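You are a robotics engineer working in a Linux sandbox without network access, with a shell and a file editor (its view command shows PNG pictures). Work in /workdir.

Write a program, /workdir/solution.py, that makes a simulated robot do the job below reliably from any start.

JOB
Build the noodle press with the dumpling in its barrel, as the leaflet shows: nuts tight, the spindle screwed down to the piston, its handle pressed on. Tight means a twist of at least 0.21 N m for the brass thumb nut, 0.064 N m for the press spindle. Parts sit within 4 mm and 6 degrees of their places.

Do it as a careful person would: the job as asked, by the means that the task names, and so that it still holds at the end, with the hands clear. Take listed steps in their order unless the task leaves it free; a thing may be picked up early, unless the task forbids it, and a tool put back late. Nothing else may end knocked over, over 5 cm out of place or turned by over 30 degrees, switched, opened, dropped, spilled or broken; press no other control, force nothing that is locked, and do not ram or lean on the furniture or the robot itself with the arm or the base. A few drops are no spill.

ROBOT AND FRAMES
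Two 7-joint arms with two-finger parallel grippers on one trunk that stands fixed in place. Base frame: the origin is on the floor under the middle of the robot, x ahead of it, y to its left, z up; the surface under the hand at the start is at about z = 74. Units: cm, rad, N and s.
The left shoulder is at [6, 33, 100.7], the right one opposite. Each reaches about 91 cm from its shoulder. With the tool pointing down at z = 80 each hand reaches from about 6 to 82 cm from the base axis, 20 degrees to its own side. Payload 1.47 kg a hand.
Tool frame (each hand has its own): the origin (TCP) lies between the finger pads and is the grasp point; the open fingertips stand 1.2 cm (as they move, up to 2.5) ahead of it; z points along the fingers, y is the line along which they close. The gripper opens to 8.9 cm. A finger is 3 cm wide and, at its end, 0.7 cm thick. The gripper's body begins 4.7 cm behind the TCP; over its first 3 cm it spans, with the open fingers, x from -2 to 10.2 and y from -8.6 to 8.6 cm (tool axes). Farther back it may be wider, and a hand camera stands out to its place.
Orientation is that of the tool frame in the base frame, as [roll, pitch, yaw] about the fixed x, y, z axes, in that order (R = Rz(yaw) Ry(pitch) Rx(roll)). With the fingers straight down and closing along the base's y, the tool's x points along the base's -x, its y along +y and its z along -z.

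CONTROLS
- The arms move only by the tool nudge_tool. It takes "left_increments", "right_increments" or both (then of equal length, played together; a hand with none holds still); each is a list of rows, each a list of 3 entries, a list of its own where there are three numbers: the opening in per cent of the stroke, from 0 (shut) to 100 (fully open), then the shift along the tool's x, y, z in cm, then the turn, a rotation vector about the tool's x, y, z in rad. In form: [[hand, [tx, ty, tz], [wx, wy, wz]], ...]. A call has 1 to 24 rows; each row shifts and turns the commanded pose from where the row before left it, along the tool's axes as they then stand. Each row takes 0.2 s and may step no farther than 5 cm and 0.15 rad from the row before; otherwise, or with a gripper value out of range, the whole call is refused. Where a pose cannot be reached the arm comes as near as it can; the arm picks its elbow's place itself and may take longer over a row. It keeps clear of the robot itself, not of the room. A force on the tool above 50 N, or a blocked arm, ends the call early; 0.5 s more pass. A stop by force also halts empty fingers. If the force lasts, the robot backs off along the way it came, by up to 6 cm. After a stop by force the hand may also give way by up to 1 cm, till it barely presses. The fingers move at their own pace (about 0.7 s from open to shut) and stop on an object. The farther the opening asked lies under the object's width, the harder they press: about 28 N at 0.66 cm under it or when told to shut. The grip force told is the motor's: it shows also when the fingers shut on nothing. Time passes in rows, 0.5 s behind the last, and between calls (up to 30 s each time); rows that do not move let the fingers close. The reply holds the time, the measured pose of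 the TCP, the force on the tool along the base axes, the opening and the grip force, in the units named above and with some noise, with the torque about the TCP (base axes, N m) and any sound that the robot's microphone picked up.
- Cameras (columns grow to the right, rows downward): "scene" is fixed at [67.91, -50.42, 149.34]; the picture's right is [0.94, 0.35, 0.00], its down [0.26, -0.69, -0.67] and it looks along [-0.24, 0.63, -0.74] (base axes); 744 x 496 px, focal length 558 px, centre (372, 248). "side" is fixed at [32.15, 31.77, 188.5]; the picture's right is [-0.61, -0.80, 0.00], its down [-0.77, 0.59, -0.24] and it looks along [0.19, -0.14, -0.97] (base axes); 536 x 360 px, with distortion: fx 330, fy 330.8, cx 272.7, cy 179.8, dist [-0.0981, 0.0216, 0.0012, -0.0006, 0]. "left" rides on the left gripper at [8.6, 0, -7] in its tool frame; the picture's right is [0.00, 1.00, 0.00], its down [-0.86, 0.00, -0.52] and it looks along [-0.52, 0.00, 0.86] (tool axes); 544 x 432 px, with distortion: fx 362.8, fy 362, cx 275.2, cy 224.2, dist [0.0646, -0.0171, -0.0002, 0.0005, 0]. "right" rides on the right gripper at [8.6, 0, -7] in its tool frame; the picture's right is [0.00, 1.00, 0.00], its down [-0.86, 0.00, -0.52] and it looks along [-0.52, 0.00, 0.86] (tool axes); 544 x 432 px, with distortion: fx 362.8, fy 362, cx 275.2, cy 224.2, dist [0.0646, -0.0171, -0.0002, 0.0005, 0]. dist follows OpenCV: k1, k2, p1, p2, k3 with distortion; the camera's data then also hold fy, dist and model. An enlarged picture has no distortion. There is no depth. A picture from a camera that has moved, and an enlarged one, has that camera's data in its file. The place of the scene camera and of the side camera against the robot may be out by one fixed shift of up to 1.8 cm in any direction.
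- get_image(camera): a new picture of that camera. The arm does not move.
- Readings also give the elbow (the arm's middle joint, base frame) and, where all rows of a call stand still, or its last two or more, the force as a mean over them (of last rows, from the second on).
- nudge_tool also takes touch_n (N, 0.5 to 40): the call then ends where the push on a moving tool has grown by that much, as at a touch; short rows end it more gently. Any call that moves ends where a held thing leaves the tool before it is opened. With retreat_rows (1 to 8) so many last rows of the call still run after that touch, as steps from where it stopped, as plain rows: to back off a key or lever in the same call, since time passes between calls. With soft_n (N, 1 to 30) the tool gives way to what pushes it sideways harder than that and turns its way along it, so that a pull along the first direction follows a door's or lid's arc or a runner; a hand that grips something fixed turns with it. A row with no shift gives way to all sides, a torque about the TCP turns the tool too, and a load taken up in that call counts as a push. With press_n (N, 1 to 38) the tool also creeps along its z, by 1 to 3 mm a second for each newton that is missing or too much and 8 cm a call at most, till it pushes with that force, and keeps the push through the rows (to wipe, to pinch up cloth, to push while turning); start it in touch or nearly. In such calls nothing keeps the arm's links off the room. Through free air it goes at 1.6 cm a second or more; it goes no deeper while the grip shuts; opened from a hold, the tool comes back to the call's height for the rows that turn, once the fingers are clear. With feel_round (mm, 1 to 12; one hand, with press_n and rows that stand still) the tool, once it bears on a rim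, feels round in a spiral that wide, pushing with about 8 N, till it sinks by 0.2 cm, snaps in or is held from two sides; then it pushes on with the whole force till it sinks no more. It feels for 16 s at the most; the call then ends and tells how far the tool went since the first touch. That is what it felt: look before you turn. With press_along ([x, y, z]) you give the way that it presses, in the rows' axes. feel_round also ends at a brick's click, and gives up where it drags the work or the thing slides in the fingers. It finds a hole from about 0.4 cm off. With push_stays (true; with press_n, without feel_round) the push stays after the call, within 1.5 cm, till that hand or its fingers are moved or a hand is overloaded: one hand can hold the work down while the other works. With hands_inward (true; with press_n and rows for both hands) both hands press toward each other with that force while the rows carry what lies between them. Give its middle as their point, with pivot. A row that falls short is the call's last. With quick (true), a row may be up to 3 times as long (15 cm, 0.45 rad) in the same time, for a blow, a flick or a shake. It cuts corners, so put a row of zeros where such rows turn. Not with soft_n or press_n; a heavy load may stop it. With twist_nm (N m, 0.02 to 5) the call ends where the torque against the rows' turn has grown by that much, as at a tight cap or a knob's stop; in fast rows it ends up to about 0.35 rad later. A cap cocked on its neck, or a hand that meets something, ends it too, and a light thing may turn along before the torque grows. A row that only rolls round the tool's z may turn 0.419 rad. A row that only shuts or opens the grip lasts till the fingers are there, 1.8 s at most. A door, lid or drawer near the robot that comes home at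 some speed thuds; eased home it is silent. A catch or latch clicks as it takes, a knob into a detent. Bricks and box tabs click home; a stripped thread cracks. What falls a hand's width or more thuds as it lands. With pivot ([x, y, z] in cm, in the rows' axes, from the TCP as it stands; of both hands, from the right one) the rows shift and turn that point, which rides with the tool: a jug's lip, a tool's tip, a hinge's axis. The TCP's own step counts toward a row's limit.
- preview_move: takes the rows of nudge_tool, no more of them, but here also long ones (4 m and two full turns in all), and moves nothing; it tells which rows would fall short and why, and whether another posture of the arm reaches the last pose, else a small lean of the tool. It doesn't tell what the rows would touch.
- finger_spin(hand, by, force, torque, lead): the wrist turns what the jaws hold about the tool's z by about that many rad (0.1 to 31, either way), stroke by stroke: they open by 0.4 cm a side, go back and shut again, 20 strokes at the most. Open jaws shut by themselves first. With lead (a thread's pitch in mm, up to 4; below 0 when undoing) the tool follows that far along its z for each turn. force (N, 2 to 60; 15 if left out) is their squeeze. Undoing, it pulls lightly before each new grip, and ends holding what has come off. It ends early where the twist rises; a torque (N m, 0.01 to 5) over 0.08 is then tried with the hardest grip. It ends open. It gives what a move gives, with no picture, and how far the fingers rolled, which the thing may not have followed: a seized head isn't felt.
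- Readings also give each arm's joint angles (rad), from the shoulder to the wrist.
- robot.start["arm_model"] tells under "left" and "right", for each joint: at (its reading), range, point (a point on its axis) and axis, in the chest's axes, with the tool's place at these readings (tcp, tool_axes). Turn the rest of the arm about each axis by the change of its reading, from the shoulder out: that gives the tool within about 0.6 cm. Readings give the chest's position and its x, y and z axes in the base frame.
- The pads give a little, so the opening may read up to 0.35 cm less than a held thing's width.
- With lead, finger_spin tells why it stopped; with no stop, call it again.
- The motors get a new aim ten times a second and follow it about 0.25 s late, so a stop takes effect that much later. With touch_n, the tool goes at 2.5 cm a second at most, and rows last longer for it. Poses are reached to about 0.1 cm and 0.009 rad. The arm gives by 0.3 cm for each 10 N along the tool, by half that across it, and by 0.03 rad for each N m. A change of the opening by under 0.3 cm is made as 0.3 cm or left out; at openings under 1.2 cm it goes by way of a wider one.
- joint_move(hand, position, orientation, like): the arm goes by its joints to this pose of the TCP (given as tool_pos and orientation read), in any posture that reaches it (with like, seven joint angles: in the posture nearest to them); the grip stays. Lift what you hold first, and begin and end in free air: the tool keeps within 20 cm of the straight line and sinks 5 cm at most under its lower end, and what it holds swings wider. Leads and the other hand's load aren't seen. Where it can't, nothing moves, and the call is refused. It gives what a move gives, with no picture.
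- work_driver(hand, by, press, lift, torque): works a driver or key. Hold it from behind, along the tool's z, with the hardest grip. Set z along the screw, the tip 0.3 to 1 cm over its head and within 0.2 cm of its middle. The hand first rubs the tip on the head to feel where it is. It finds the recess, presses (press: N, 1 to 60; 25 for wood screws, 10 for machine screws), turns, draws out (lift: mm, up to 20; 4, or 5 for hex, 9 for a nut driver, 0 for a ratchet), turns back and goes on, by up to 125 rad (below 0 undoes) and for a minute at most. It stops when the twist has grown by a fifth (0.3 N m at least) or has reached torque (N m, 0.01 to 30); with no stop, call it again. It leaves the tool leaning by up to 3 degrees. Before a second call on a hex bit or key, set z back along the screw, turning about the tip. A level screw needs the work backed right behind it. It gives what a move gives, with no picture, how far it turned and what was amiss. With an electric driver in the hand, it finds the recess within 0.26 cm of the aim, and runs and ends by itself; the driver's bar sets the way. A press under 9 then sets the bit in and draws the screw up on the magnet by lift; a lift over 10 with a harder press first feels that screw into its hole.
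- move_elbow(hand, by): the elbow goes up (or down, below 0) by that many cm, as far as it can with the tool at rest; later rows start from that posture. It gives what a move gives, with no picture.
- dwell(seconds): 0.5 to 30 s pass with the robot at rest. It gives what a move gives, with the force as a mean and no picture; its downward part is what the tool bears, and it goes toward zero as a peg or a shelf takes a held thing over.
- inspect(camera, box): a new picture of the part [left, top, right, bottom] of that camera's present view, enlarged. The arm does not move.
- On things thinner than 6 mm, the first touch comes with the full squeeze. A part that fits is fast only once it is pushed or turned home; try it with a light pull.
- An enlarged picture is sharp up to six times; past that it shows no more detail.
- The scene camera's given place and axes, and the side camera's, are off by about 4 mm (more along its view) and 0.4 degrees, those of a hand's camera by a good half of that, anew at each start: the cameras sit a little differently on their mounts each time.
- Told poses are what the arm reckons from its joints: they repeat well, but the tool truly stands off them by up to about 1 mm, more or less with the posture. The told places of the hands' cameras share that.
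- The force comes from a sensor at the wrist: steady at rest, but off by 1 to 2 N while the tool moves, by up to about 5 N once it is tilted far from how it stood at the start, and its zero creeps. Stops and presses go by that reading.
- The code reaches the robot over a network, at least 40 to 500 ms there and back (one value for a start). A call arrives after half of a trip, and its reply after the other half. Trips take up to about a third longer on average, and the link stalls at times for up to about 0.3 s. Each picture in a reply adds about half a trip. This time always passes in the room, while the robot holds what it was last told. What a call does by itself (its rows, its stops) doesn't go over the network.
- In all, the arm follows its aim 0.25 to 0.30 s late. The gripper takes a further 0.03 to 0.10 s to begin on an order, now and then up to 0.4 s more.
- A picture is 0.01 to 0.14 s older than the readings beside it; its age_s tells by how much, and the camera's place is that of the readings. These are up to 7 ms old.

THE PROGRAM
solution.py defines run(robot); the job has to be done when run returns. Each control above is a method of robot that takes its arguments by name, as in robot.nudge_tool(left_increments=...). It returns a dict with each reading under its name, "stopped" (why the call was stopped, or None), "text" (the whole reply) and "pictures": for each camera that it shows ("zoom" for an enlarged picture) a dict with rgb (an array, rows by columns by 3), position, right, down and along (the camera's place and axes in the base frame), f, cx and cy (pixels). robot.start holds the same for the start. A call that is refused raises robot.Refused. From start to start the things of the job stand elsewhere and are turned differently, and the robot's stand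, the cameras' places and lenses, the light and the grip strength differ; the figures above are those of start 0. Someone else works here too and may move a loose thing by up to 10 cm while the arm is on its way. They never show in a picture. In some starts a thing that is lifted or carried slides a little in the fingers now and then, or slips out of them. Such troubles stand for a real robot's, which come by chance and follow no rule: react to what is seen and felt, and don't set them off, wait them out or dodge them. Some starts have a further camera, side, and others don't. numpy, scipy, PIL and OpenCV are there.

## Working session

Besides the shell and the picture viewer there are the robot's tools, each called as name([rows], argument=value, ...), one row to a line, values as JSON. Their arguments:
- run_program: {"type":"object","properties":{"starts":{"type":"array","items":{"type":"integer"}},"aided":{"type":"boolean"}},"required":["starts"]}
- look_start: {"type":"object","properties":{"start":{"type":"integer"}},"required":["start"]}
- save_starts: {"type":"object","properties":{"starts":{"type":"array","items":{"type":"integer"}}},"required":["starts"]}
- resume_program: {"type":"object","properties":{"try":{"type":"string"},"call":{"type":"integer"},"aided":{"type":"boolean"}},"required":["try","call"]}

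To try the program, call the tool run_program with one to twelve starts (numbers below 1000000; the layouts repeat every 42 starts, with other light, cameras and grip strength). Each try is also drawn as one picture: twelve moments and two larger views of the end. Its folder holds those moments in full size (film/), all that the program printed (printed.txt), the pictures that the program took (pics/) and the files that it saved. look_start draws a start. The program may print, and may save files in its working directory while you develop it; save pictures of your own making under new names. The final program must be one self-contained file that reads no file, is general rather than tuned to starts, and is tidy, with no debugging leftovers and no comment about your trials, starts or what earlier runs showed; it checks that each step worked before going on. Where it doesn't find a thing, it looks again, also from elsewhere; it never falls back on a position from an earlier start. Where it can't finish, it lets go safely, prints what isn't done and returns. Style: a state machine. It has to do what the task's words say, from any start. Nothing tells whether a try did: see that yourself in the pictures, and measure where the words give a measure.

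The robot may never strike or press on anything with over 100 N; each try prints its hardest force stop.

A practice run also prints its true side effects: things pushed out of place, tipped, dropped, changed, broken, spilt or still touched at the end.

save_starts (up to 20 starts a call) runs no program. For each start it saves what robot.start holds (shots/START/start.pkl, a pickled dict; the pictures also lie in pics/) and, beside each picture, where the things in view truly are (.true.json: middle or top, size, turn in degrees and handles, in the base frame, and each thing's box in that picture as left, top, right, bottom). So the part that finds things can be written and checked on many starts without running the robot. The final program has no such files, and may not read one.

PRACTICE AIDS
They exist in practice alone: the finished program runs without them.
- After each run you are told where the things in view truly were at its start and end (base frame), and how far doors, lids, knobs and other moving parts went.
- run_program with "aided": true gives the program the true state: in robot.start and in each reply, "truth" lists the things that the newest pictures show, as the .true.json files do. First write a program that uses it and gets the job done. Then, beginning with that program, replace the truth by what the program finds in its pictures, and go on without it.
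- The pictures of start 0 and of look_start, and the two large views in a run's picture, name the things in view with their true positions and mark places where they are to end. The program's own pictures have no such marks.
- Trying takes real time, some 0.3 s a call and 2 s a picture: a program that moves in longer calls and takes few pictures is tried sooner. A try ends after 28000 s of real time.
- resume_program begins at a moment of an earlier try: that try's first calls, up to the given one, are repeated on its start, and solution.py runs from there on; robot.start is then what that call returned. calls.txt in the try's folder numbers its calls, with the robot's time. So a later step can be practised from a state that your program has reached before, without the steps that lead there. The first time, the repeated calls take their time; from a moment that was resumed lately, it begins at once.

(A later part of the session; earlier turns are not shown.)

```bash
cd /workdir && cat src/c_vision.py
```

```text
# ------------------------------------------------------------------------------ vision

CAMERA = np.array([8.6, 0.0, -7.0])      # a hand camera's place in the tool frame
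SIGHT = np.array([-0.516, 0.0, 0.856])   # and the way it looks
FAINT, LIKELY, CLEAR = 0.27, 0.36, 0.45  # the likeness of a part that may be there, that is, and that is in plain view


def fingertip(width):
    """How far the fingertips stand ahead of the TCP at an opening."""
    return math.sqrt(5.5 ** 2 - (width / 2 - 0.9) ** 2) - 3.0


def hand_boxes(width):
    """The hand as boxes in the tool frame, [lowest corner, highest corner]; fingers first."""
    end, half = fingertip(width), width / 2
    knuckle = min(half + 5.3, 0.27 * width + 6.2)
    finger = [[(-1.5, half, end - 1), (1.5, half + 0.7, end)],
              [(-1.5, half, end - 4.2), (1.5, half + 1.5, end - 1)],
              [(-1.2, half + 0.3, end - 6), (1.2, half + 2.8, end - 3.0)],
              [(-0.7, half + 1, end - 10), (0.7, knuckle, end - 5.5)]]
    mirrored = [[(lo[0], -hi[1], lo[2]), (hi[0], -lo[1], hi[2])] for lo, hi in finger]
    return np.array(finger + mirrored + [
        [(-2.6, -5.1, -8), (2.6, 5.1, -4.7)], [(-3.6, -5.1, -16), (3.6, 5.1, -8)],
        [(-5.5, -1.6, -12), (-3.2, 1.6, -8.4)], [(-5, -5, -30), (5, 5, -16)],
        [(3.6, -0.5, -13), (7.1, 0.5, -10)], [(7.1, -0.5, -12), (8.5, 0.5, -9)],
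        [(7.6, -1.2, -10), (11, 1.2, -6.7)]], float)


class View:
    """A picture without distortion, its camera's pose, and the hand that carries the camera."""

    def __init__(self, picture, tool, width, mount):
        self.f, self.centre = picture["f"], np.array([picture["cx"], picture["cy"]])
        rgb = np.ascontiguousarray(picture["rgb"], np.uint8)
        if "dist" in picture:
            def matrix(fy):
                return np.array([[self.f, 0, picture["cx"] - 0.5], [0, fy, picture["cy"] - 0.5], [0, 0, 1]])
            maps = cv2.initUndistortRectifyMap(matrix(picture.get("fy", self.f)), np.array(picture["dist"], float),
                                               None, matrix(self.f), rgb.shape[1::-1], cv2.CV_32FC1)
            rgb = cv2.remap(rgb, *maps, cv2.INTER_LINEAR, borderMode=cv2.BORDER_REPLICATE)
        self.rgb = cv2.GaussianBlur(rgb.astype(np.float32), (0, 0), 0.8)
        self.tone = np.sqrt(self.rgb + 4)
        self.size = np.array(rgb.shape[1::-1])
        axes = np.array([picture[key] for key in ("right", "down", "along")], float).T
        self.told = Pose(picture["position"], Rotation.from_matrix(axes).as_matrix())
        self.tool, self.width, self.fields = tool, width, {}
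        self.remount(mount)

    def remount(self, mount):
        """Corrects the camera's pose by a shift and a turn in the tool frame."""
        R, self.mount = self.tool.R, mount.copy()
        self.camera = Pose(self.told.p + R @ mount[:3], rot(R @ mount[3:]) @ self.told.R)

    def at(self, tool):
        """The same camera with the hand elsewhere, to tell what it would show."""
        view = copy.copy(self)
        view.tool, view.camera = tool, tool @ self.tool.inverse() @ self.camera
        return view

    def project(self, points):
        """Pixel coordinates and depths of points."""
        local = self.camera.local(points)
        depth = np.maximum(local[..., 2], 0.1)
        return local[..., :2] * (self.f / depth[..., None]) + self.centre - 0.5, depth

    def normals(self, points, tangents):
        """Unit normals, in the picture, of edges through points."""
        normals = np.cross(self.camera.local(points), tangents @ self.camera.R)[..., :2]
        return normals / (norm(normals, axis=-1, keepdims=True) + 1e-9)

    def shows(self, points):
        """Which points lie in the picture and not behind the fingers."""
        pixels, depth = self.project(points)
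        shown = ((pixels > 9) & (pixels < self.size - 10)).all(-1) & (depth > 1)
        rays = self.tool.local(points) - CAMERA + 1e-9
        for box in hand_boxes(self.width)[:8]:
            low, high = (box[0] - CAMERA) / rays, (box[1] - CAMERA) / rays
            enter, leave = np.minimum(low, high).max(-1), np.maximum(low, high).min(-1)
            shown &= (enter > leave) | (enter > 0.98)
        return shown

    @staticmethod
    def sample(image, pixels):
        found = cv2.remap(image, pixels.reshape(-1, pixels.shape[-2], 2).astype(np.float32), None, cv2.INTER_LINEAR)
        return found.reshape(*pixels.shape[:-1], -1)

    def colours(self, points):
        return self.sample(self.rgb, self.project(points)[0])

    def field(self, blur):
        """The edges' direction at each pixel, as a doubled angle's cosine and sine; zero where none."""
        blur = round(2 ** (round(2 * math.log2(max(blur, 0.7))) / 2), 1)
        if blur not in self.fields:
            tone = cv2.GaussianBlur(self.tone, (0, 0), max(0.3 * blur, 0.3))
            dx, dy = cv2.Sobel(tone, -1, 1, 0, scale=0.125), cv2.Sobel(tone, -1, 0, 1, scale=0.125)
            xx, yy, xy = ((a * b).sum(-1) for a, b in ((dx, dx), (dy, dy), (dx, dy)))
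            tensor = cv2.GaussianBlur(np.dstack([xx - yy, 2 * xy, xx + yy]), (0, 0), blur)
            floor = 2 * np.median(tensor[::4, ::4, 2]) + 0.02 / blur
            self.fields[blur] = tensor[..., :2] / (tensor[..., 2:] + floor)
        return self.fields[blur]

    def agreement(self, pixels, normals, blur):
        """How well the picture's edges run as expected at the pixels: 1 fully, 0 by chance."""
        found = self.sample(self.field(blur), pixels)
        x, y = normals[..., 0], normals[..., 1]
        return found[..., 0] * (x * x - y * y) + found[..., 1] * 2 * x * y

    def nearest_edges(self, pixels, normals, reach):
        """Distances in pixels along the normals to the likeliest edge, and weights for them."""
        steps = np.linspace(-1, 1, 33) * reach[:, None]
        line = pixels[:, None] + steps[..., None] * normals[:, None]
        aside = normals[:, None, ::-1] * [1, -1]
        ahead, behind = (sum(self.sample(self.rgb, line + shift * aside + side * normals[:, None])
                             for shift in (-1.5, 0, 1.5)) / 3 for side in (1, -1))
        strength = norm(ahead - behind, axis=-1) / (2 * np.sqrt(ahead.mean((1, 2)) + 4)[:, None])
        peak = np.zeros(strength.shape, bool)
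        peak[:, 1:-1] = (strength[:, 1:-1] > strength[:, :-2]) & (strength[:, 1:-1] >= strength[:, 2:])
        trust = strength ** 2 / (strength ** 2 + 0.25)
        likely = peak * trust * strength ** 0.3 * np.exp(-2 * np.linspace(-1, 1, 33) ** 2)
        best, rows = np.clip(likely.argmax(1), 1, 31), np.arange(len(pixels))
        before, at, after = (strength[rows, best + k] for k in (-1, 0, 1))
        fine = np.clip((before - after) / (2 * (before - 2 * at + after) - 1e-9), -0.5, 0.5)
        return steps[rows, best] + fine * reach / 16, (peak * trust)[rows, best]


def outline(bodies, view, others=()):
    """The bodies' edges that nothing known hides in a view: points and tangents."""
    found, eye = [], view.camera.p
    for body in bodies:
        points, tangents = body.shape.edges(body.pose.local(eye))
        points, tangents = body.pose(points), tangents @ body.pose.R.T
        shown = visible(points, view, {*bodies, *others} - {body})
        found.append((points[shown], tangents[shown]))
    return tuple(np.concatenate(each) for each in zip(*found))


def visible(points, view, bodies):
    """Which points a view shows past some bodies."""
    shown = view.shows(points)
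    for body in bodies:
        if shown.any():
            shown[shown] = ~screens(body, points[shown], view.camera.p)
    return shown


def screens(body, points, eye):
    """Which points a body hides from eye."""
    points, eye = body.pose.local(points), body.pose.local(eye)
    rays = eye - points + 1e-9
    low, high = (body.shape.skin.min(0) - points) / rays, (body.shape.skin.max(0) - points) / rays
    enter = np.maximum(np.minimum(low, high).max(1), 0.1 / norm(rays, axis=1))
    leave = np.minimum(np.maximum(low, high).min(1), 1)
    near, hidden = enter < leave, np.zeros(len(points), bool)
    if near.any():
        along = np.linspace(enter[near], leave[near], 20).T
        hidden[near] = body.shape.distance(points[near, None] + along[..., None] * rays[near, None]).min(1) < 0
    return hidden


def balance(normals):
    """Weights that let edges of all directions count alike, so that mere stripes score nothing."""
    sector = (np.arctan2(normals[:, 1], normals[:, 0]) * 4 / math.pi).round().astype(int) % 4
    weights = 1 / (np.bincount(sector)[sector] + 4)
    return weights / weights.sum()


def likeness(views, bodies, others=()):
    """How well the views' edges agree with the bodies', up to 1; None where too little shows."""
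    scores = []
    for view in views:
        points, tangents = outline(bodies, view, others)
        if len(points) >= 16:
            (pixels, depth), normals = view.project(points), view.normals(points, tangents)
            scores.append(view.agreement(pixels, normals, 0.05 * view.f / depth.mean()) @ balance(normals))
    return float(np.mean(scores)) if scores else None


class Group:
    """Bodies that move as one, by about `play` along and about the axes of `frame`."""

    def __init__(self, bodies, play, frame=None):
        self.bodies, self.play = bodies, np.array(play, float)
        self.frame = frame or upright(bodies[0].pose.p)
        self.motion = Pose()

    def move(self, amount):
        motion = self.frame @ Pose(amount[:3], rot(amount[3:])) @ self.frame.inverse()
        for body in self.bodies:
            body.pose = motion @ self.motion.inverse() @ body.pose
        self.motion = motion

    def pulls(self, view, points, tangents, reach):
        """How each edge point's error depends on the group's and the camera's motion; errors; weights."""
        points, tangents = self.motion(points), tangents @ self.motion.R.T
        (pixels, depth), normals = view.project(points), view.normals(points, tangents)
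        errors, weights = view.nearest_edges(pixels, normals, np.maximum(reach * view.f / depth, 3))
        across = np.c_[normals, -((pixels - view.centre) * normals).sum(1) / view.f] @ view.camera.R.T
        own = np.c_[across @ self.frame.R, np.cross(points - self.motion(self.frame.p), across) @ self.frame.R]
        mount = -np.c_[across @ view.tool.R, np.cross(points - view.camera.p, across) @ view.tool.R]
        return own, mount, errors * depth / view.f, weights / (0.02 + 0.003 * depth) ** 2


def fit(views, groups, reach, others=(), mount_play=np.zeros(6)):
    """Moves the groups onto the edges within reach in the views.

    With mount_play the camera's pose on the hand is fitted as well, and returned.
    """
    play = np.concatenate([group.play for group in groups] + [mount_play])
    free, x = play > 0, np.r_[np.zeros(6 * len(groups)), views[0].mount if views else np.zeros(6)]
    others = [*others, *(body for group in groups for body in group.bodies)]
    for turn in range(7):
        if turn in (0, 3):
            edges = []
            for (k, group), view in itertools.product(enumerate(groups), views):
                points, tangents = outline(group.bodies, view, others)
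                if len(points):
                    edges.append((k, view, group.motion.local(points), tangents @ group.motion.R))
        if not edges:
            break
        found = []
        for k, view, points, tangents in edges:
            own, mount, errors, weights = groups[k].pulls(view, points, tangents, reach)
            rows = np.zeros((len(own), len(play)))
            rows[:, 6 * k:6 * k + 6], rows[:, -6:] = own, mount
            found.append((rows[:, free], errors, weights))
        rows, errors, weights = (np.concatenate(each) for each in zip(*found))
        step, prior = np.zeros(free.sum()), play[free] ** -2
        for scale in np.array([1, 0.5, 0.3, 0.25]) * reach:
            weight = weights / (1 + ((errors - rows @ step) / scale) ** 2) ** 2
            step = np.linalg.solve(rows.T * weight @ rows + np.diag(prior),
                                   rows.T @ (weight * errors) - prior * x[free])
        x[free] += step
        for k, group in enumerate(groups):
            group.move(x[6 * k:6 * k + 6])
        if mount_play.any():
            for view in views:
                view.remount(x[-6:])
        reach = max(0.6 * reach, 0.12)
    return x[-6:]


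def sample_edges(points, tangents, weights, count):
    """So many of some edge points and their tangents, drawn by weight."""
    few = np.searchsorted(np.cumsum(weights), (np.arange(count) + 0.5) / count)
    return points[few], tangents[few]


def best_move(views, bodies, moves, step, others):
    """That one of some moves, about step apart, after which bodies agree best with the views."""
    turns, shifts = np.array([move.R.T for move in moves]), np.array([move.p for move in moves])
    scores = np.zeros(len(moves))
    for view in views:
        points, tangents = outline(bodies, view, others)
        if len(points):
            points, tangents = sample_edges(points, tangents, balance(view.normals(points, tangents)), 160)
            placed = points @ turns + shifts[:, None]
            pixels, depth = view.project(placed)
            normals = view.normals(placed, tangents @ turns)
            scores += view.agreement(pixels, normals, 0.4 * step * view.f / depth.mean()).mean(1)
    return moves[scores.argmax()]


def track(views, bodies, frame, play, moves, step, doubt, others):
    """Fits bodies where they are believed to be, or after one of some moves if that is better by doubt.

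    Returns their likeness; where they do not show that is zero, and they stay as they were.
    """
    start, best = [body.pose for body in bodies], (FAINT, None)
    for move, handicap in ((Pose(), 0), (best_move(views, bodies, moves, step, others), doubt)):
        for body, pose in zip(bodies, start):
            body.pose = move @ pose
        for reach in (2 * step, 0.25):
            fit(views, [Group(bodies, play, move @ frame)], reach, others)
        score = (likeness(views, bodies, others) or 0) - handicap
        if score > best[0]:
            best = (score, [body.pose for body in bodies])
    for body, pose in zip(bodies, best[1] or start):
        body.pose = pose
    return best[0] if best[1] else 0.0


def follow_sliding(views, bodies, step, count, others):
    """Tracks bodies that may have slid on their support, by up to count steps each way."""
    frame, has_yaw = upright(bodies[0].pose.p), bool(bodies[0].shape.period or bodies[0].is_toppled)
    shifts, turn = np.arange(-count, count + 1) * step, step / LEG_CIRCLE * has_yaw
    moves = [frame @ upright([x, y, 0], yaw) @ frame.inverse()
             for x, y, yaw in itertools.product(shifts, shifts, np.unique(np.arange(-3, 4) * turn))]
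    return track(views, bodies, frame, [2 * step, 2 * step, 0, 0, 0, turn / 3], moves, step, 0.02, others)


def follow_leaning(views, body, others):
    """Tracks a body that may have ridden up in its seat and tilted."""
    frame, tilts = upright(body.pose.p), np.linspace(-0.3, 0.3, 31)
    moves = [frame @ Pose(lift * UP, rot([x, y, 0])) @ frame.inverse()
             for x, y, lift in itertools.product(tilts, tilts, (0, 0.5, 1))]
    return track(views, [body], frame, [0.3, 0.3, 0.3, 0.04, 0.04, 0], moves, 0.4, 0.02, others)


def grid(centre, span, step, z):
    """Level points within span of centre, as rows by columns."""
    xs, ys = (middle + np.arange(-half, half + step / 2, step) for middle, half in zip(centre, span))
    return np.stack(np.broadcast_arrays(xs[:, None], ys, z), -1)


def grid_scores(views, kind, rest, places, yaws, step):
    """For each place and yaw, how well a part that rests there in pose `rest` agrees with the views."""
    @functools.cache
    def edges(slant, bearing):
        towards = rot(bearing * UP) @ rot([0, slant, 0])
        points, tangents = shape.edges(rest.local(35 * towards[:, 2]))
        points, tangents = rest(points), tangents @ rest.R.T
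        return sample_edges(points, tangents, balance(tangents @ towards), 40)

    shape, total, count = SHAPES[kind], np.zeros((len(places), len(yaws))), np.zeros(len(places))
    is_round, is_lying = len(yaws) == 1, abs(rest.R[2, 2]) < 0.99
    for view in views:
        rays = view.camera.p - places
        slants = np.round(np.arctan2(norm(rays[:, :2], axis=1), rays[:, 2]) / 0.25) * 0.25 * (is_round or is_lying)
        shown = view.shows(places + rest(shape.middle)[2] * UP)
        for slant in np.unique(slants[shown]):
            some = np.flatnonzero(shown & (slants == slant))
            blur = 0.5 * step * view.f / norm(rays[some], axis=1).mean()
            for k, yaw in enumerate(yaws):
                points, tangents = edges(slant, round(wrap(heading(rays[some].mean(0)) - yaw) * 3) / 3 * is_lying)
                turns = np.arctan2(rays[some, 1], rays[some, 0]) if is_round else np.array([yaw])
                turns = rot(turns[:, None] * UP).transpose(0, 2, 1)
                placed = places[some, None] + points @ turns
                normals = view.normals(placed, tangents @ turns)
                total[some, k] += view.agreement(view.project(placed)[0], normals, blur).mean(1)
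            count[some] += 1
    return total / (count[:, None] + 0.3)


def is_pale(views, body, in_brass=False):
    """Whether the top of a body shows whitish; brass round it makes it darker and yellower."""
    spots = body.middle + [polar(1.2, angle, 1.2) for angle in range(6)]
    red, _, blue = np.median([view.colours(spots) for view in views] or np.zeros((1, 1, 3)), (0, 1))
    brightness, blueness = (10, 0.43) if in_brass else (80, 0.6)
    return red > brightness and blueness * red < blue < 1.25 * red


def brassy_spots(views, centre, span, others):
    """The spot near centre, if any, that looks yellower than the wood in every view that shows it past the others."""
    places = grid(centre, (span, span), 0.4, TRAY + 0.8)
    least = np.full(places.shape[:2], np.inf)
    for view in views:
        red, green, blue = np.moveaxis(np.log(view.colours(places) + 10), -1, 0)
        shown = visible(places.reshape(-1, 3), view, others).reshape(least.shape)
        tint, wood = 2 * green - red - blue, shown & (red > blue + 0.2)
        if wood.any():
            tint = cv2.blur(shown * np.clip(tint - np.median(tint[wood]), 0, 0.4), (4, 4))
            least = np.where(shown, np.minimum(least, tint), least)
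    least = np.nan_to_num(least, posinf=0)
    return list(places[least >= max(least.max(), 0.13)][:1])


def socket_yaw(views, foot):
    """The yaw at which the foot's sockets lie on dark spots."""
    yaws = np.arange(-THIRD / 2, THIRD / 2, 0.01)
    probes = np.array([polar(radius, k * math.pi / 3, 3.2) for radius in (0.25, 1.05) for k in range(6)])
    spots = foot.pose.p + [[polar(LEG_CIRCLE, yaw + k * THIRD) + probes for k in range(3)] for yaw in yaws]
    scores = np.zeros(len(yaws))
    for view in views:
        tone = np.log(view.colours(spots).sum(-1) + 15)
        contrast = np.median(tone[..., 6:], -1) - tone[..., :6].mean(-1)
        scores += (np.clip(contrast, -0.3, 1) * view.shows(spots).all(-1)).sum(1)
    return yaws[scores.argmax()]


def search(views, kind, rest, centre, span, floor, most, others):
    """The likeliest places of a part within span of centre, as (likeness, body).

    The part rests in pose `rest` on floor(places), which is not a number where it cannot be.
    """
    shape = SHAPES[kind]
    period = shape.period if abs(rest.R[2, 2]) > 0.99 else 2 * math.pi
    size = norm(rest(shape.skin)[:, :2], axis=1).max()
    step = min(max(0.4, size / 8), 1.0, min(span) / 15)
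    places, found = grid(centre, span, step, 0).reshape(-1, 3), []
    places[:, 2] = floor(places)
    places = places[~np.isnan(places[:, 2])]
    yaws = np.arange(0, period, step / size) if period else [0.0]
    scores = grid_scores(views, kind, rest, places, yaws, step)
    while len(found) < most and scores.max(initial=0) > 0.08:
        at, turn = np.unravel_index(scores.argmax(), scores.shape)
        scores[norm(places - places[at], axis=1) < 1.5] = 0
        near = grid(places[at], (step, step), step / 3, places[at, 2]).reshape(-1, 3)
        turns = yaws[turn] + np.linspace(-1, 1, 7) * step / size if period else yaws
        fine = grid_scores(views, kind, rest, near, turns, step / 2)
        at, turn = np.unravel_index(fine.argmax(), fine.shape)
        body = Body(kind, upright(near[at], turns[turn]) @ rest)
        seeing = [view for view in views if view.shows(body.middle)]
        if kind == "foot":
            fit(seeing, [Group([body], [0.5, 0.5, 0, 0, 0, 0])], 0.5, others)
            body.pose = upright(body.pose.p, socket_yaw(views, body))
        fit(seeing, [Group([body], [0.5, 0.5, 0, 0, 0, 0.1 * bool(period)])], 0.4, others)
        score = likeness(seeing, [body], others) or 0.0
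        found.append((score if kind != "dumpling" or is_pale(seeing, body) else 0.0, body))
    return found


class Tray:
    """The rectangle of a blue tray."""

    def __init__(self, corners):
        self.pose = upright([*corners.mean(0), 0], wrap(heading(corners[1] - corners[0]), math.pi / 2))
        self.half = np.abs(self.pose.local(np.c_[corners, np.zeros(4)])).mean(0)[:2]
        x, y = self.half - 0.45
        self.rim = self.pose(tube(0, 0, 0, corners=[(x, y), (-x, y), (-x, -y), (x, -y)]).ring(RIM, 0, 0.5)[0])

    def depth(self, points):
        """How far inside the tray points lie."""
        return (self.half - np.abs(self.pose.local(points)[..., :2])).min(-1)


def find_trays(views, centre, span):
    places = grid(centre, span, 0.3, (TRAY + RIM) / 2)
    votes = np.zeros(places.shape[:2])
    for view in views:
        red, _, blue = np.moveaxis(view.colours(places), -1, 0)
        votes += view.shows(places) * np.where(blue > 1.25 * red + 5, 1, -1)
    mask, trays = (votes > 0).astype(np.uint8), []
    for operation, size in ((cv2.MORPH_OPEN, 3), (cv2.MORPH_CLOSE, 11), (cv2.MORPH_OPEN, 7)):
        mask = cv2.morphologyEx(mask, operation, np.ones((size, size), np.uint8))
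    for contour in cv2.findContours(mask, cv2.RETR_EXTERNAL, cv2.CHAIN_APPROX_NONE)[0]:
        if cv2.contourArea(cv2.convexHull(contour)) * 0.3 ** 2 > 300:
            points = places[contour[:, 0, 1], contour[:, 0, 0], :2]
            trays.append(Tray(cv2.boxPoints(cv2.minAreaRect(points.astype(np.float32))).astype(float)))
    return trays
```

```bash
cd /workdir && cat src/e_plan.py; cat dev/x11.py; cat dev/z_debug.py
```

```text
# ---------------------------------------------------------------------------- planning

SAFE = 2.2   # the gap that a travelling hand keeps to everything
IN_HOLDERS = ("leg", "spindle")


class Scene:
    """What is known to stand on the table."""

    def __init__(self):
        self.trays = []
        self.loose = []     # parts that are still to be built in
        self.press = []     # the foot, and the parts on it in their order
        self.holders = []

    @property
    def bodies(self):
        return self.loose + self.press + self.holders

    def built(self, kind):
        return [body for body in self.press if body.kind == kind]

    def depth(self, points):
        """How far inside a tray points lie."""
        return np.max([tray.depth(points) for tray in self.trays], 0)

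    def floor(self, places):
        """The height at which a part comes to lie that falls on places; not a number on the leaflet."""
        on_leaflet = np.max([tray.pose.local(places)[:, 0] - tray.half[0] for tray in self.trays], 0) > 1.5
        on_foot = norm((places - self.press[0].pose.p)[:, :2], axis=1) < 9
        heights = [TRAY, TABLE + STEPS["dish"].seat, np.nan]
        return np.select([self.depth(places) > 0, on_foot, on_leaflet], heights, TABLE)

    def sunk(self, body):
        """How far a body seems to reach into the trays or the table."""
        return (np.where(self.depth(body.skin) > 1, TRAY, TABLE) - body.skin[:, 2]).max()

    def is_free(self, body, gap):
        """Whether a body keeps that gap to all else that is known; below zero they may touch."""
        others = self.loose + self.press + ([] if body.kind in STANDS else self.holders)
        return all(norm(a.middle - b.middle) > 1 and a.shape.distance(a.pose.local(b.skin)).min() > gap
                   for other in others if other is not body
                   and norm(other.middle - body.middle) < 25 for a, b in ((body, other), (other, body)))

    def obstacles(self, *but):
        """Points on all but some bodies, on the trays' rims, and on the leaflet that leans behind them."""
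        points = [body.skin for body in self.bodies if body not in but]
        for tray in self.trays:
            sheet = grid((15, 0), (15, 40), 2.0, 0).reshape(-1, 3)
            sheet = np.c_[tray.half[0] + 2.5 + 0.45 * sheet[:, 0], sheet[:, 1], TABLE + sheet[:, 0]]
            points += [tray.rim, tray.pose(sheet)]
        return np.concatenate(points or [np.zeros((1, 3))])

    def guides(self, step):
        """The bodies that the step's next part goes on or in."""
        guides, number = self.built(step.guide), len(self.built(step.kind))
        return guides[number:number + 1] if len(guides) == step.count else guides

    def place(self, step):
        """Where the step's next part is let go."""
        foot, guides = self.press[0].pose, self.guides(step)
        middle, yaw = np.mean([guide.top for guide in guides], 0), foot.yaw
        if step.kind == "leg":
            taken = [round(heading(foot.local(leg.pose.p)) / THIRD) % 3 for leg in self.built("leg")]
            socket = min({0, 1, 2}.difference(taken))
            middle, yaw = foot(CORNERS[socket]), yaw + socket * THIRD
        elif len(guides) == 3:
            yaw += np.mean([wrap(heading(leg.top - middle) - yaw, THIRD) for leg in guides])
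        return upright([*middle[:2], foot.p[2] + step.seat], yaw)

    def aims(self, step):
        """The points of the guides that the step's next part meets first."""
        points = np.concatenate([guide.skin for guide in self.guides(step)])
        gaps = SHAPES[step.kind].distance((self.place(step) + step.entry * UP).local(points))
        return points[gaps < gaps.min() + 0.5] + 0.1 * UP

    def spots(self, part):
        """Free places on the trays where a part can be put down, nearest to the press first."""
        places = np.concatenate([tray.pose(grid((0, 0), tray.half - part.shape.radius - 2, 2.5, TRAY).reshape(-1, 3))
                                 for tray in self.trays])
        for body in self.bodies:
            if body is not part:
                places = places[norm((places - body.middle)[:, :2], axis=1) > body.shape.radius + part.shape.radius + 3]
        return sorted(places, key=lambda place: norm(place - self.press[0].pose.p))


def clearance(points, tool, width):
    """The gap between a hand and the nearest of some points, up to 3 cm."""
    boxes, local = hand_boxes(width), tool.local(points)
    local = local[((local > boxes.min((0, 1)) - 3) & (local < boxes.max((0, 1)) + 3)).all(1)]
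    outside = np.maximum(boxes[:, 0, None] - local, local - boxes[:, 1, None])
    return norm(np.maximum(outside, 0), axis=-1).min(initial=3.0)


def lowest(tool, width):
    """The height of a hand's lowest corner."""
    boxes = hand_boxes(width)
    return tool.p[2] + (boxes * tool.R[2]).min(1).sum(1).min()


def room(arm, points, tool):
    """The gap round a hand and its load at a tool pose, up to 3 cm."""
    gaps = [clearance(points, tool, arm.width), lowest(tool, arm.width) - TRAY]
    if arm.load:
        shape, pose = arm.load.shape, tool @ arm.hold + -STEPS[arm.load.kind].sag * UP
        local = pose.local(points)
        local = local[((local > shape.skin.min(0) - 3) & (local < shape.skin.max(0) + 3)).all(1)]
        gaps += [shape.distance(local).min(initial=3.0), pose(shape.skin)[:, 2].min() - TRAY]
    return min(gaps)


def lookout(arm, tools, aims, scene):
    """The tool pose from which a hand sees the most of some points, the earlier ones preferred."""
    points, others = scene.obstacles(arm.load), [body for body in scene.press if body is not arm.load]
    best = (-math.inf, None)
    for k, (tool, slack) in enumerate(zip(tools, arm.slack(tools))):
        if slack > 0 and room(arm, points, tool) > SAFE:
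            load = [Body(arm.load.kind, tool @ arm.hold)] if arm.load else []
            worth = visible(aims, arm.last_view.at(tool), others + load).mean() - 0.2 * k / len(tools)
            best = max(best, (worth, tool), key=first)
    return best[1]


def route(arm, goal, scene):
    """Poses that take an arm and its load up, across and down to goal, clear of everything."""
    start, gap = arm.pose, functools.partial(room, arm, scene.obstacles(arm.load))

    @functools.cache
    def passable(a, b, margin):
        poses = [a, *arm.between(a, b, 1.8 * margin)]
        if norm((a.p - b.p)[:2]) < 1 and norm(rotvec(a.R.T @ b.R)) < 0.1:
            margin = min(gap(a), gap(b), margin) - 0.4
        return all(gap(pose) >= margin for pose in poses) and (arm.slack(poses[1:]) > -0.15).all()

    rises = (0, 2, 5, 9, 13, 18, 24)
    line = arm.between(start, goal, 1.0)
    middle = line[len(line) // 2]
    inward = polar(1, arm.azimuth(middle.p) + math.pi)
    vias = [[middle + pull * inward + (z - middle.p[2]) * UP] for pull in (0, 10, 20) for z in (96, 102, 107, 113)]
    ways = [[up, *via, over, goal] for up, via, over in itertools.product(
        [start + rise * UP for rise in rises], [[], *vias], [goal + rise * UP for rise in rises])]
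    ways.sort(key=lambda way: norm(np.diff([pose.p for pose in [start, *way]], axis=0), axis=1).sum())
    for margin, way in itertools.product((SAFE, SAFE / 2), ways):
        if all(passable(a, b, margin) for a, b in zip([start, *way], way)):
            return way
    raise NoWay(f"the {arm.hand} hand finds no free way")


@dataclass
class Grasp:
    """A tool pose in a part's frame. Grasps of one family hold the part alike."""
    pose: Pose
    lean: float
    facing: float
    family: tuple
    back: float     # how far along its axis the hand comes in

    def near(self, pose):
        """The tool pose before the hand comes in on a part in that pose."""
        return pose @ self.pose @ Pose(-self.back * UP)


def grasps(step, leans):
    """The ways to hold a step's part."""
    shape, reach = SHAPES[step.kind], fingertip(step.width)
    period = 90 if step.kind == "leg" else round(math.degrees(shape.period)) or 15
    facings = {"plate": range(30, 360, 60), "handle": (90, 270)}.get(step.kind, range(0, 360, 15))
    inset = min(1.5, step.overlap / 2)
    for lean, facing in itertools.product(leans, facings):
        R = tool_axes(rad(facing), rad(lean))
        pads = (step.tips - inset * R[2, 2] + 1.5 * abs(R[2, 0])) * UP
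        if step.kind == "plate":
            pads = pads + polar(3.93, rad(facing + (90 if facing % 120 == 90 else -90)))
        elif step.kind == "dish":
            R = tool_axes(rad(facing), roll=-math.copysign(DISH_WALL, lean))
            pads = polar(4.26, heading(-R[:, 2]), step.tips) - inset * R[:, 2]
        yield Grasp(Pose(pads - (reach - inset) * R[:, 2], R), lean, rad(facing), (lean, facing % period), step.back)


def side_grasps(step, lying, turn):
    """The ways to hold a part that lies in that pose, such that the hand can tip it up by turn degrees."""
    for facing, lean, aside in itertools.product((0, 180), range(-35, 56, 10), (0, 0.6, -0.6, 1.25, -1.25)):
        R = tool_axes(rad(facing), rad(lean))
        pads = lying((step.tips + step.overlap / 2) * UP) + aside * R[:, 0]
        depth = min(step.overlap / 2, (pads[2] - 1.5 * abs(R[2, 0]) - 0.2) / -R[2, 2])
        if depth > 0.2 and -35 <= lean + (-turn if facing else turn) <= 55:
            tool = Pose(pads + (depth - fingertip(step.width)) * R[:, 2], R)
            cost = abs(lean) / 60 + 0.4 * abs(aside) + 2 * max(0.5 - depth, 0)
            yield cost, Grasp(lying.inverse() @ tool, lean, 0.0, (facing, lean), step.back)


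def efforts(arm, step, tools, points, above):
    """How hard it is for an arm to come in to tool poses and to rise that far; infinite where it cannot."""
    ways, costs = [[tool, tool @ Pose(-step.back * UP), tool + above * UP] for tool in tools], []
    for (tool, near, _), slack in zip(ways, arm.slack(sum(ways, [])).reshape(-1, 3).min(1)):
        gap = min(clearance(points, each, step.opening) for each in (tool, near)) if slack > 0 else 0
        cost = (3 * max(0.5 - slack, 0) + 2 * max(1.2 - gap, 0) - 0.2 * gap
                + 0.15 * abs(arm.turn(tool)) + 0.01 * norm(tool.p - arm.shoulder))
        costs.append(cost if gap > 0.15 else math.inf)
    return np.array(costs)


def easiest(arm, step, pose, points, above):
    """For each family, the arm's easiest (cost, grasp) on a part in a pose, also when that far above it."""
    options, best = list(grasps(step, step.leans)), {}
    for grasp, cost in zip(options, efforts(arm, step, [pose @ grasp.pose for grasp in options], points, above)):
        cost += abs(grasp.lean) / 30
        if cost < best.get(grasp.family, (math.inf,))[0]:
            best[grasp.family] = (cost, grasp)
    return best


@dataclass(eq=False)
class Plan:
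    """An arm takes a part with one grasp, so that it has the other where it lets go."""
    arm: Arm
    take: Grasp
    put: Grasp
    spot: Pose = None   # where the part is put down; None: it goes on the press

    def tool(self, place):
        """The tool pose that brings the held part to a place."""
        return place @ upright(yaw=self.put.facing - self.take.facing) @ self.arm.hold.inverse()


def bad_luck(failed, arm, family):
    """The cost of trying again what has failed."""
    return 0.4 * sum(plan.arm is arm and plan.take.family == family for plan in failed)


def plan_for(arms, step, part, scene, failed):
    """The easiest way to get a part to the press, by way of a free spot if no arm reaches both."""
    def pairs(takes, puts):
        return [(takes[arm][family][0] + puts[arm][family][0] + bad_luck(failed, arm, family),
                 arm, takes[arm][family][1], puts[arm][family][1])
                for arm in takes for family in takes[arm].keys() & puts[arm].keys()]

    def options(pose, above):
        return {arm: easiest(arm, step, pose, points, above) for arm in arms}

    points, place = scene.obstacles(part, *scene.built("barrel")), scene.place(step)
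    over = max(body.top[2] for body in scene.press) + SAFE - place.p[2] if step.kind != "leg" else 6
    takes, puts = options(part.pose, 6 + step.sag), options(place, over + step.sag)
    if direct := pairs(takes, puts):
        return Plan(*min(direct, key=first)[1:])
    for spot in scene.spots(part)[:40:2] if step.kind not in IN_HOLDERS else ():
        spot = upright(spot, part.pose.yaw)
        there = options(spot, 6)
        if pairs(there, puts) and (relays := pairs(takes, there)):
            return Plan(*min(relays, key=first)[1:], spot)
    raise Trouble(f"no hand can bring the {step.kind} to the press")


def plan_righting(arms, step, part, scene, failed):
    """The easiest way to put a toppled part down so that it falls upright, else to lay it handier.

    One that is upside down is first laid on its side.
    """
    tilt, places, around = part.pose.tilt, scene.spots(part), np.arange(12) * math.pi / 6
    lying, (tip, spins) = part.shape.resting(tilt), (90, around) if tilt > 2.8 else (70, [0.0])
    part.pose = Pose(part.pose.p, rot(heading(part.pose.R[:, 2]) * UP) @ lying.R)
    stands = [upright(place, yaw) for place in places[::len(places) // 16 + 1] for yaw in around]
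    here, there = scene.obstacles(), scene.obstacles(part)
    handy = min(side_grasps(step, lying, tip), key=first)[1]
    for turn in (tip, 0) if stands else ():
        spots, options = [stand @ part.shape.resting(tilt - rad(turn)) for stand in stands], []
        for arm, (cost, put) in itertools.product(arms, side_grasps(step, lying, turn)):
            takes = [replace(put, pose=upright(yaw=spin) @ put.pose, facing=spin) for spin in spins]
            taking = efforts(arm, step, [part.pose @ take.pose for take in takes], here, 6)
            cost += max(TRAY - lowest(spots[0] @ put.pose, step.width), 0) + bad_luck(failed, arm, put.family)
            options.append((cost + taking.min(), arm, takes[taking.argmin()], put))
        for _, arm, take, put in sorted((each for each in options if each[0] < math.inf), key=first)[:8]:
            putting = sum(efforts(arm, step, [spot @ grasp.pose for spot in spots], there, 6)
                          for grasp in ([put] if turn else [put, handy]))
            if putting.min() < math.inf:
                return Plan(arm, take, put, spots[putting.argmin()])
    raise Trouble(f"no hand can stand the {step.kind} up again")


def plan_strokes(arms, step, pose, points):
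    """The arm that turns a threaded part the farthest in a stroke, and its grasps from start to end."""
    for lean in (0, 5, 10, 15):
        runs = []
        for arm in arms:
            options = sorted(grasps(step, [lean]), key=lambda grasp: -arm.turn(pose @ grasp.pose))
            tools = [pose @ grasp.pose for grasp in options]
            slacks = np.minimum(arm.slack(tools), arm.slack([grasp.near(pose) for grasp in options]))
            usable = [slack > 0 and clearance(points, tool, step.opening) > 0.5 for slack, tool in zip(slacks, tools)]
            runs += [(arm, [grasp for _, grasp in run])
                     for good, run in itertools.groupby(zip(usable, options), first) if good]
        arm, run = max(runs, key=lambda each: len(each[1]), default=(None, []))
        if len(run) > 5:
            return arm, run
    raise Trouble(f"no hand can turn the {step.kind}")

def experiment(job):
    arm, step, link = job.arm, job.step, job.link
    rng = np.random.default_rng(int(link.reply['clock'] * 1000))
    def truth():
        link.call('get_image', camera='scene')
        T = link.reply.get('truth', [])
        f = [t for t in T if t['name'].endswith('foot')]
        l = [t for t in T if t['name'].endswith('leg') and norm(np.array(t['centre']) - job.part.middle) < 4]
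        return f[0] if f else None, l[0] if l else None
    job.free_peg0 = job.free_peg
    try:
        for k in range(7):
            yaw = rng.choice([-1, 1]) * [0.12, 0.3, 0.7, 0.0, 0.15, 0.5, 0.0][k]; off = polar([0.2, 0.1, 0.1, 0.45, 0.35, 0.15, 0.5][k], rng.uniform(0, 7))
            good = arm.hold
            arm.load.pose = Pose(arm.load.pose.p + off, rot(yaw * UP) @ arm.load.pose.R); arm.take(arm.load)
            n, t = _D['n'], link.reply['clock']; _log(f'EXP {k} yaw {yaw:.2f} off {off} call {n}')
            try: job.seat(); ok = 'ok'
            except Trouble as e: ok = str(e)
            f, l = truth()
            print(k, f"yaw {yaw:.2f} off {norm(off):.2f} {ok} calls {n}+{_D['n'] - n} t {link.reply['clock'] - t:.0f} gap {job.gap():.2f} foot", f and (f['centre'][:2], f['yaw']), 'leg', l and (l['centre'], l['yaw'], l['tilt']), flush=True)
            if ok != 'ok':
                arm.move(arm.pose + 1.5 * UP); arm.hold = good; continue
            arm.load.pose = Pose(job.scene.place(step).p, rot((job.scene.place(step).yaw - (job.plan.put.facing - job.plan.take.facing) * -1) * UP)); arm.take(arm.load)
            arm.move(arm.pose + 2.8 * UP, step=0.8)
            f, l = truth(); print('     lifted', l and (l['centre'], l['yaw'], l['tilt']), 'lean', job.plan.take.lean, 'turn', round(arm.turn(arm.pose), 2))
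    except Trouble as e: print(e)


# ======================= development wrapper =======================
import io, pickle, base64, time, traceback, zlib
np.set_printoptions(suppress=True, precision=2, linewidth=200)
_G = globals()
class _P(pickle.Pickler):
    def persistent_id(s, o):
        if isinstance(o, type) and _G.get(o.__name__) is o and o is not Rotation: return ('c', o.__name__)
        if isinstance(o, Link): return ('l', 0)
        if isinstance(o, np.ndarray) and o.size > 200000: return ('n', 0)
        if isinstance(o, Step): return ('s', o.kind)
def _dumps(o):
    b = io.BytesIO(); _P(b).dump(o); return b.getvalue()
def _loads(b, link):
    class U(pickle.Unpickler):
        def persistent_load(s, i): return _G[i[1]] if i[0] == 'c' else link if i[0] == 'l' else None if i[0] == 'n' else STEPS[i[1]]
    return U(io.BytesIO(b)).load()
_D = dict(n=0, job=None, state=None, snaps=[], looks=[], log=None, pics=0, truth=[])
def _log(*a):
    if _D['log'] is None: _D['log'] = open('log.txt', 'w')
    print(*a, file=_D['log'], flush=True)
_call0 = Link.call
def _call(self, control, **k):
    try: r = _call0(self, control, **k)
    finally: _D['n'] += 1
    hand = k.get('hand') or k.get('camera') or ('left' if 'left_increments' in k else 'right' if 'right_increments' in k else (_D['job'].arm.hand if _D['job'].arm else 'left'))
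    opts = {a: (np.round(b, 2).tolist() if not isinstance(b, (str, bool)) else b) for a, b in k.items() if 'incre' not in a and a not in ('hand', 'camera', 'press_along', 'like', 'orientation', 'position')}
    rows = k.get(hand + '_increments')
    extra = [l for l in r['text'].split('\n') if not l.startswith(('clock', 'left_', 'right_', 'chest', 'left joints', 'right joints', 'picture'))]
    if hand in ('left', 'right'):
        g = lambda n: np.array(r[f'{hand}_{n}'])
        _log(f"   #{_D['n']} [{r['clock']:.1f}] {hand[0].upper()} {control[:5]} {len(rows) if rows else ''} {opts or ''} p{g('tool_pos')} f{g('ft_force')} t{g('ft_torque')} w{g('width')} g{g('gripper_force')} q{g('joint angles')[[2,3,6]]}", ' | '.join(extra)[:200] if control != 'get_image' else '')
    if control == 'get_image': _D['pics'] += 1; _D['truth'] = r.get('truth', [])
    return r
Link.call = _call
_look0 = Arm.look
def _look(self):
    v = _look0(self); job = _D['job']
    _D['looks'].append(dict(n=_D['n'], pic=_D['pics'], hand=self.hand, state=_D['state'].name, job=zlib.compress(_dumps(job)), p=self.pose.p, R=self.pose.R, width=self.width, truth=_D['truth']))
    if job.todo and _D['state'].name != 'SURVEY':
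        for t in _D['truth']:
            if t['name'].endswith(job.step.kind) and job.part and norm(np.array(t['centre']) - job.part.middle) < 6:
                _log('      TRUE', t['name'], t['centre'], t['yaw'], t['tilt'], t['foot_top_z'])
    return v
Arm.look = _look
_fit0 = fit
def fit(views, groups, reach, others=(), mount_play=np.zeros(6)):
    before = [g.bodies[0].pose for g in groups]
    x = _fit0(views, groups, reach, others, mount_play)
    if _D['state'].name not in ('SURVEY', 'SEARCH') and not _D.get('quiet'):
        for g, b in zip(groups, before):
            o = g.bodies[0]; l = likeness(views, g.bodies, others)
            _log(f"      fit {o.kind}{'+' if len(g.bodies) > 1 else ''} d{o.pose.p - b.p} r{rotvec(o.pose.R @ b.R.T) * 57.3} -> {o.pose.p} top {o.top} yaw {o.pose.yaw * 57.3:.1f} like {l if l is None else round(l, 2)}")
    return x
_track0 = track
def track(views, bodies, *a):
    b = bodies[0].pose; _D['quiet'] = True
    l = _track0(views, bodies, *a); _D['quiet'] = False; o = bodies[0]
    _log(f"      track {o.kind}{'+' if len(bodies) > 1 else ''} d{o.pose.p - b.p} r{rotvec(o.pose.R @ b.R.T) * 57.3} -> {o.pose.p} yaw {o.pose.yaw * 57.3:.1f} like {l:.2f}")
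    if norm(o.pose.p - b.p) > 0.5: _log(f"  jump {o.kind} {o.pose.p - b.p} in {_D['state'].name} (call {_D['n']})")
    return l
_enter0 = Job.enter
def _save():
    pickle.dump(dict(snaps=_D['snaps'], looks=_D['looks']), open('state.pkl', 'wb'))
def _enter(self, state):
    _D['state'] = state
    _D['snaps'].append((_D['n'], state.name, self.todo[0].kind if self.todo else '', zlib.compress(_dumps(self))))
    if STOP and state.name == STOP[0] and len(self.todo) <= STOP[1] and 'experiment' in _G: experiment(self); return State.END
    if STOP and state.name == STOP[0] and len(self.todo) <= STOP[1]: return State.FINISH if STOP[0] != 'FINISH' else State.END
    p = self.plan
    _log(f"{state.name} {self.todo[0].kind if self.todo else ''} call {_D['n']} t {self.link.reply['clock']:.0f}", f"{p.arm.hand} lean {p.take.lean} facing {p.take.facing*57.3:.0f}->{p.put.facing*57.3:.0f} {'relay' if p.spot else ''}" if state.name == 'REACH' else '')
    try:
        nxt = _enter0(self, state)
    except Trouble as e:
        _log('TROUBLE', e); print(f"  (call {_D['n']}, {state.name})"); _D['troubles'] = _D.get('troubles', 0) + 1
        if _D['troubles'] > MAXTROUBLE: return State.END
        raise
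    finally:
        _save()
    if state.name == 'SURVEY':
        _log('mounts', [a.mount.round(3).tolist() for a in self.arms])
        for b in self.scene.loose + self.scene.press: _log('   ', b.kind, b.pose.p, round(b.pose.yaw * 57.3, 1))
    if state.name == 'SEAT':
        _log(f'      gap {self.gap():.2f}')
        if _D['n'] - _D['snaps'][-1][0] > 5: print(f"  long seat {self.step.kind} (call {_D['n']})")
    return nxt
Job.enter = _enter
def run(robot):
    try:
        if RESUME:
            link = Link(robot); n, state, blob = RESUME
            job = _loads(zlib.decompress(base64.b64decode(blob)), link); _D['n'] = n; _D['job'] = job; _D['state'] = State[state]
            if 'experiment' in _G: return experiment(job)
            job.run(State[state])
        else:
            _D['job'] = job = Job(robot); job.run()
        print('clock', job.link.reply['clock'], 'calls', _D['n'], 'left to do', len(job.todo))
    except Exception:
        print(traceback.format_exc()); _log(traceback.format_exc())
```

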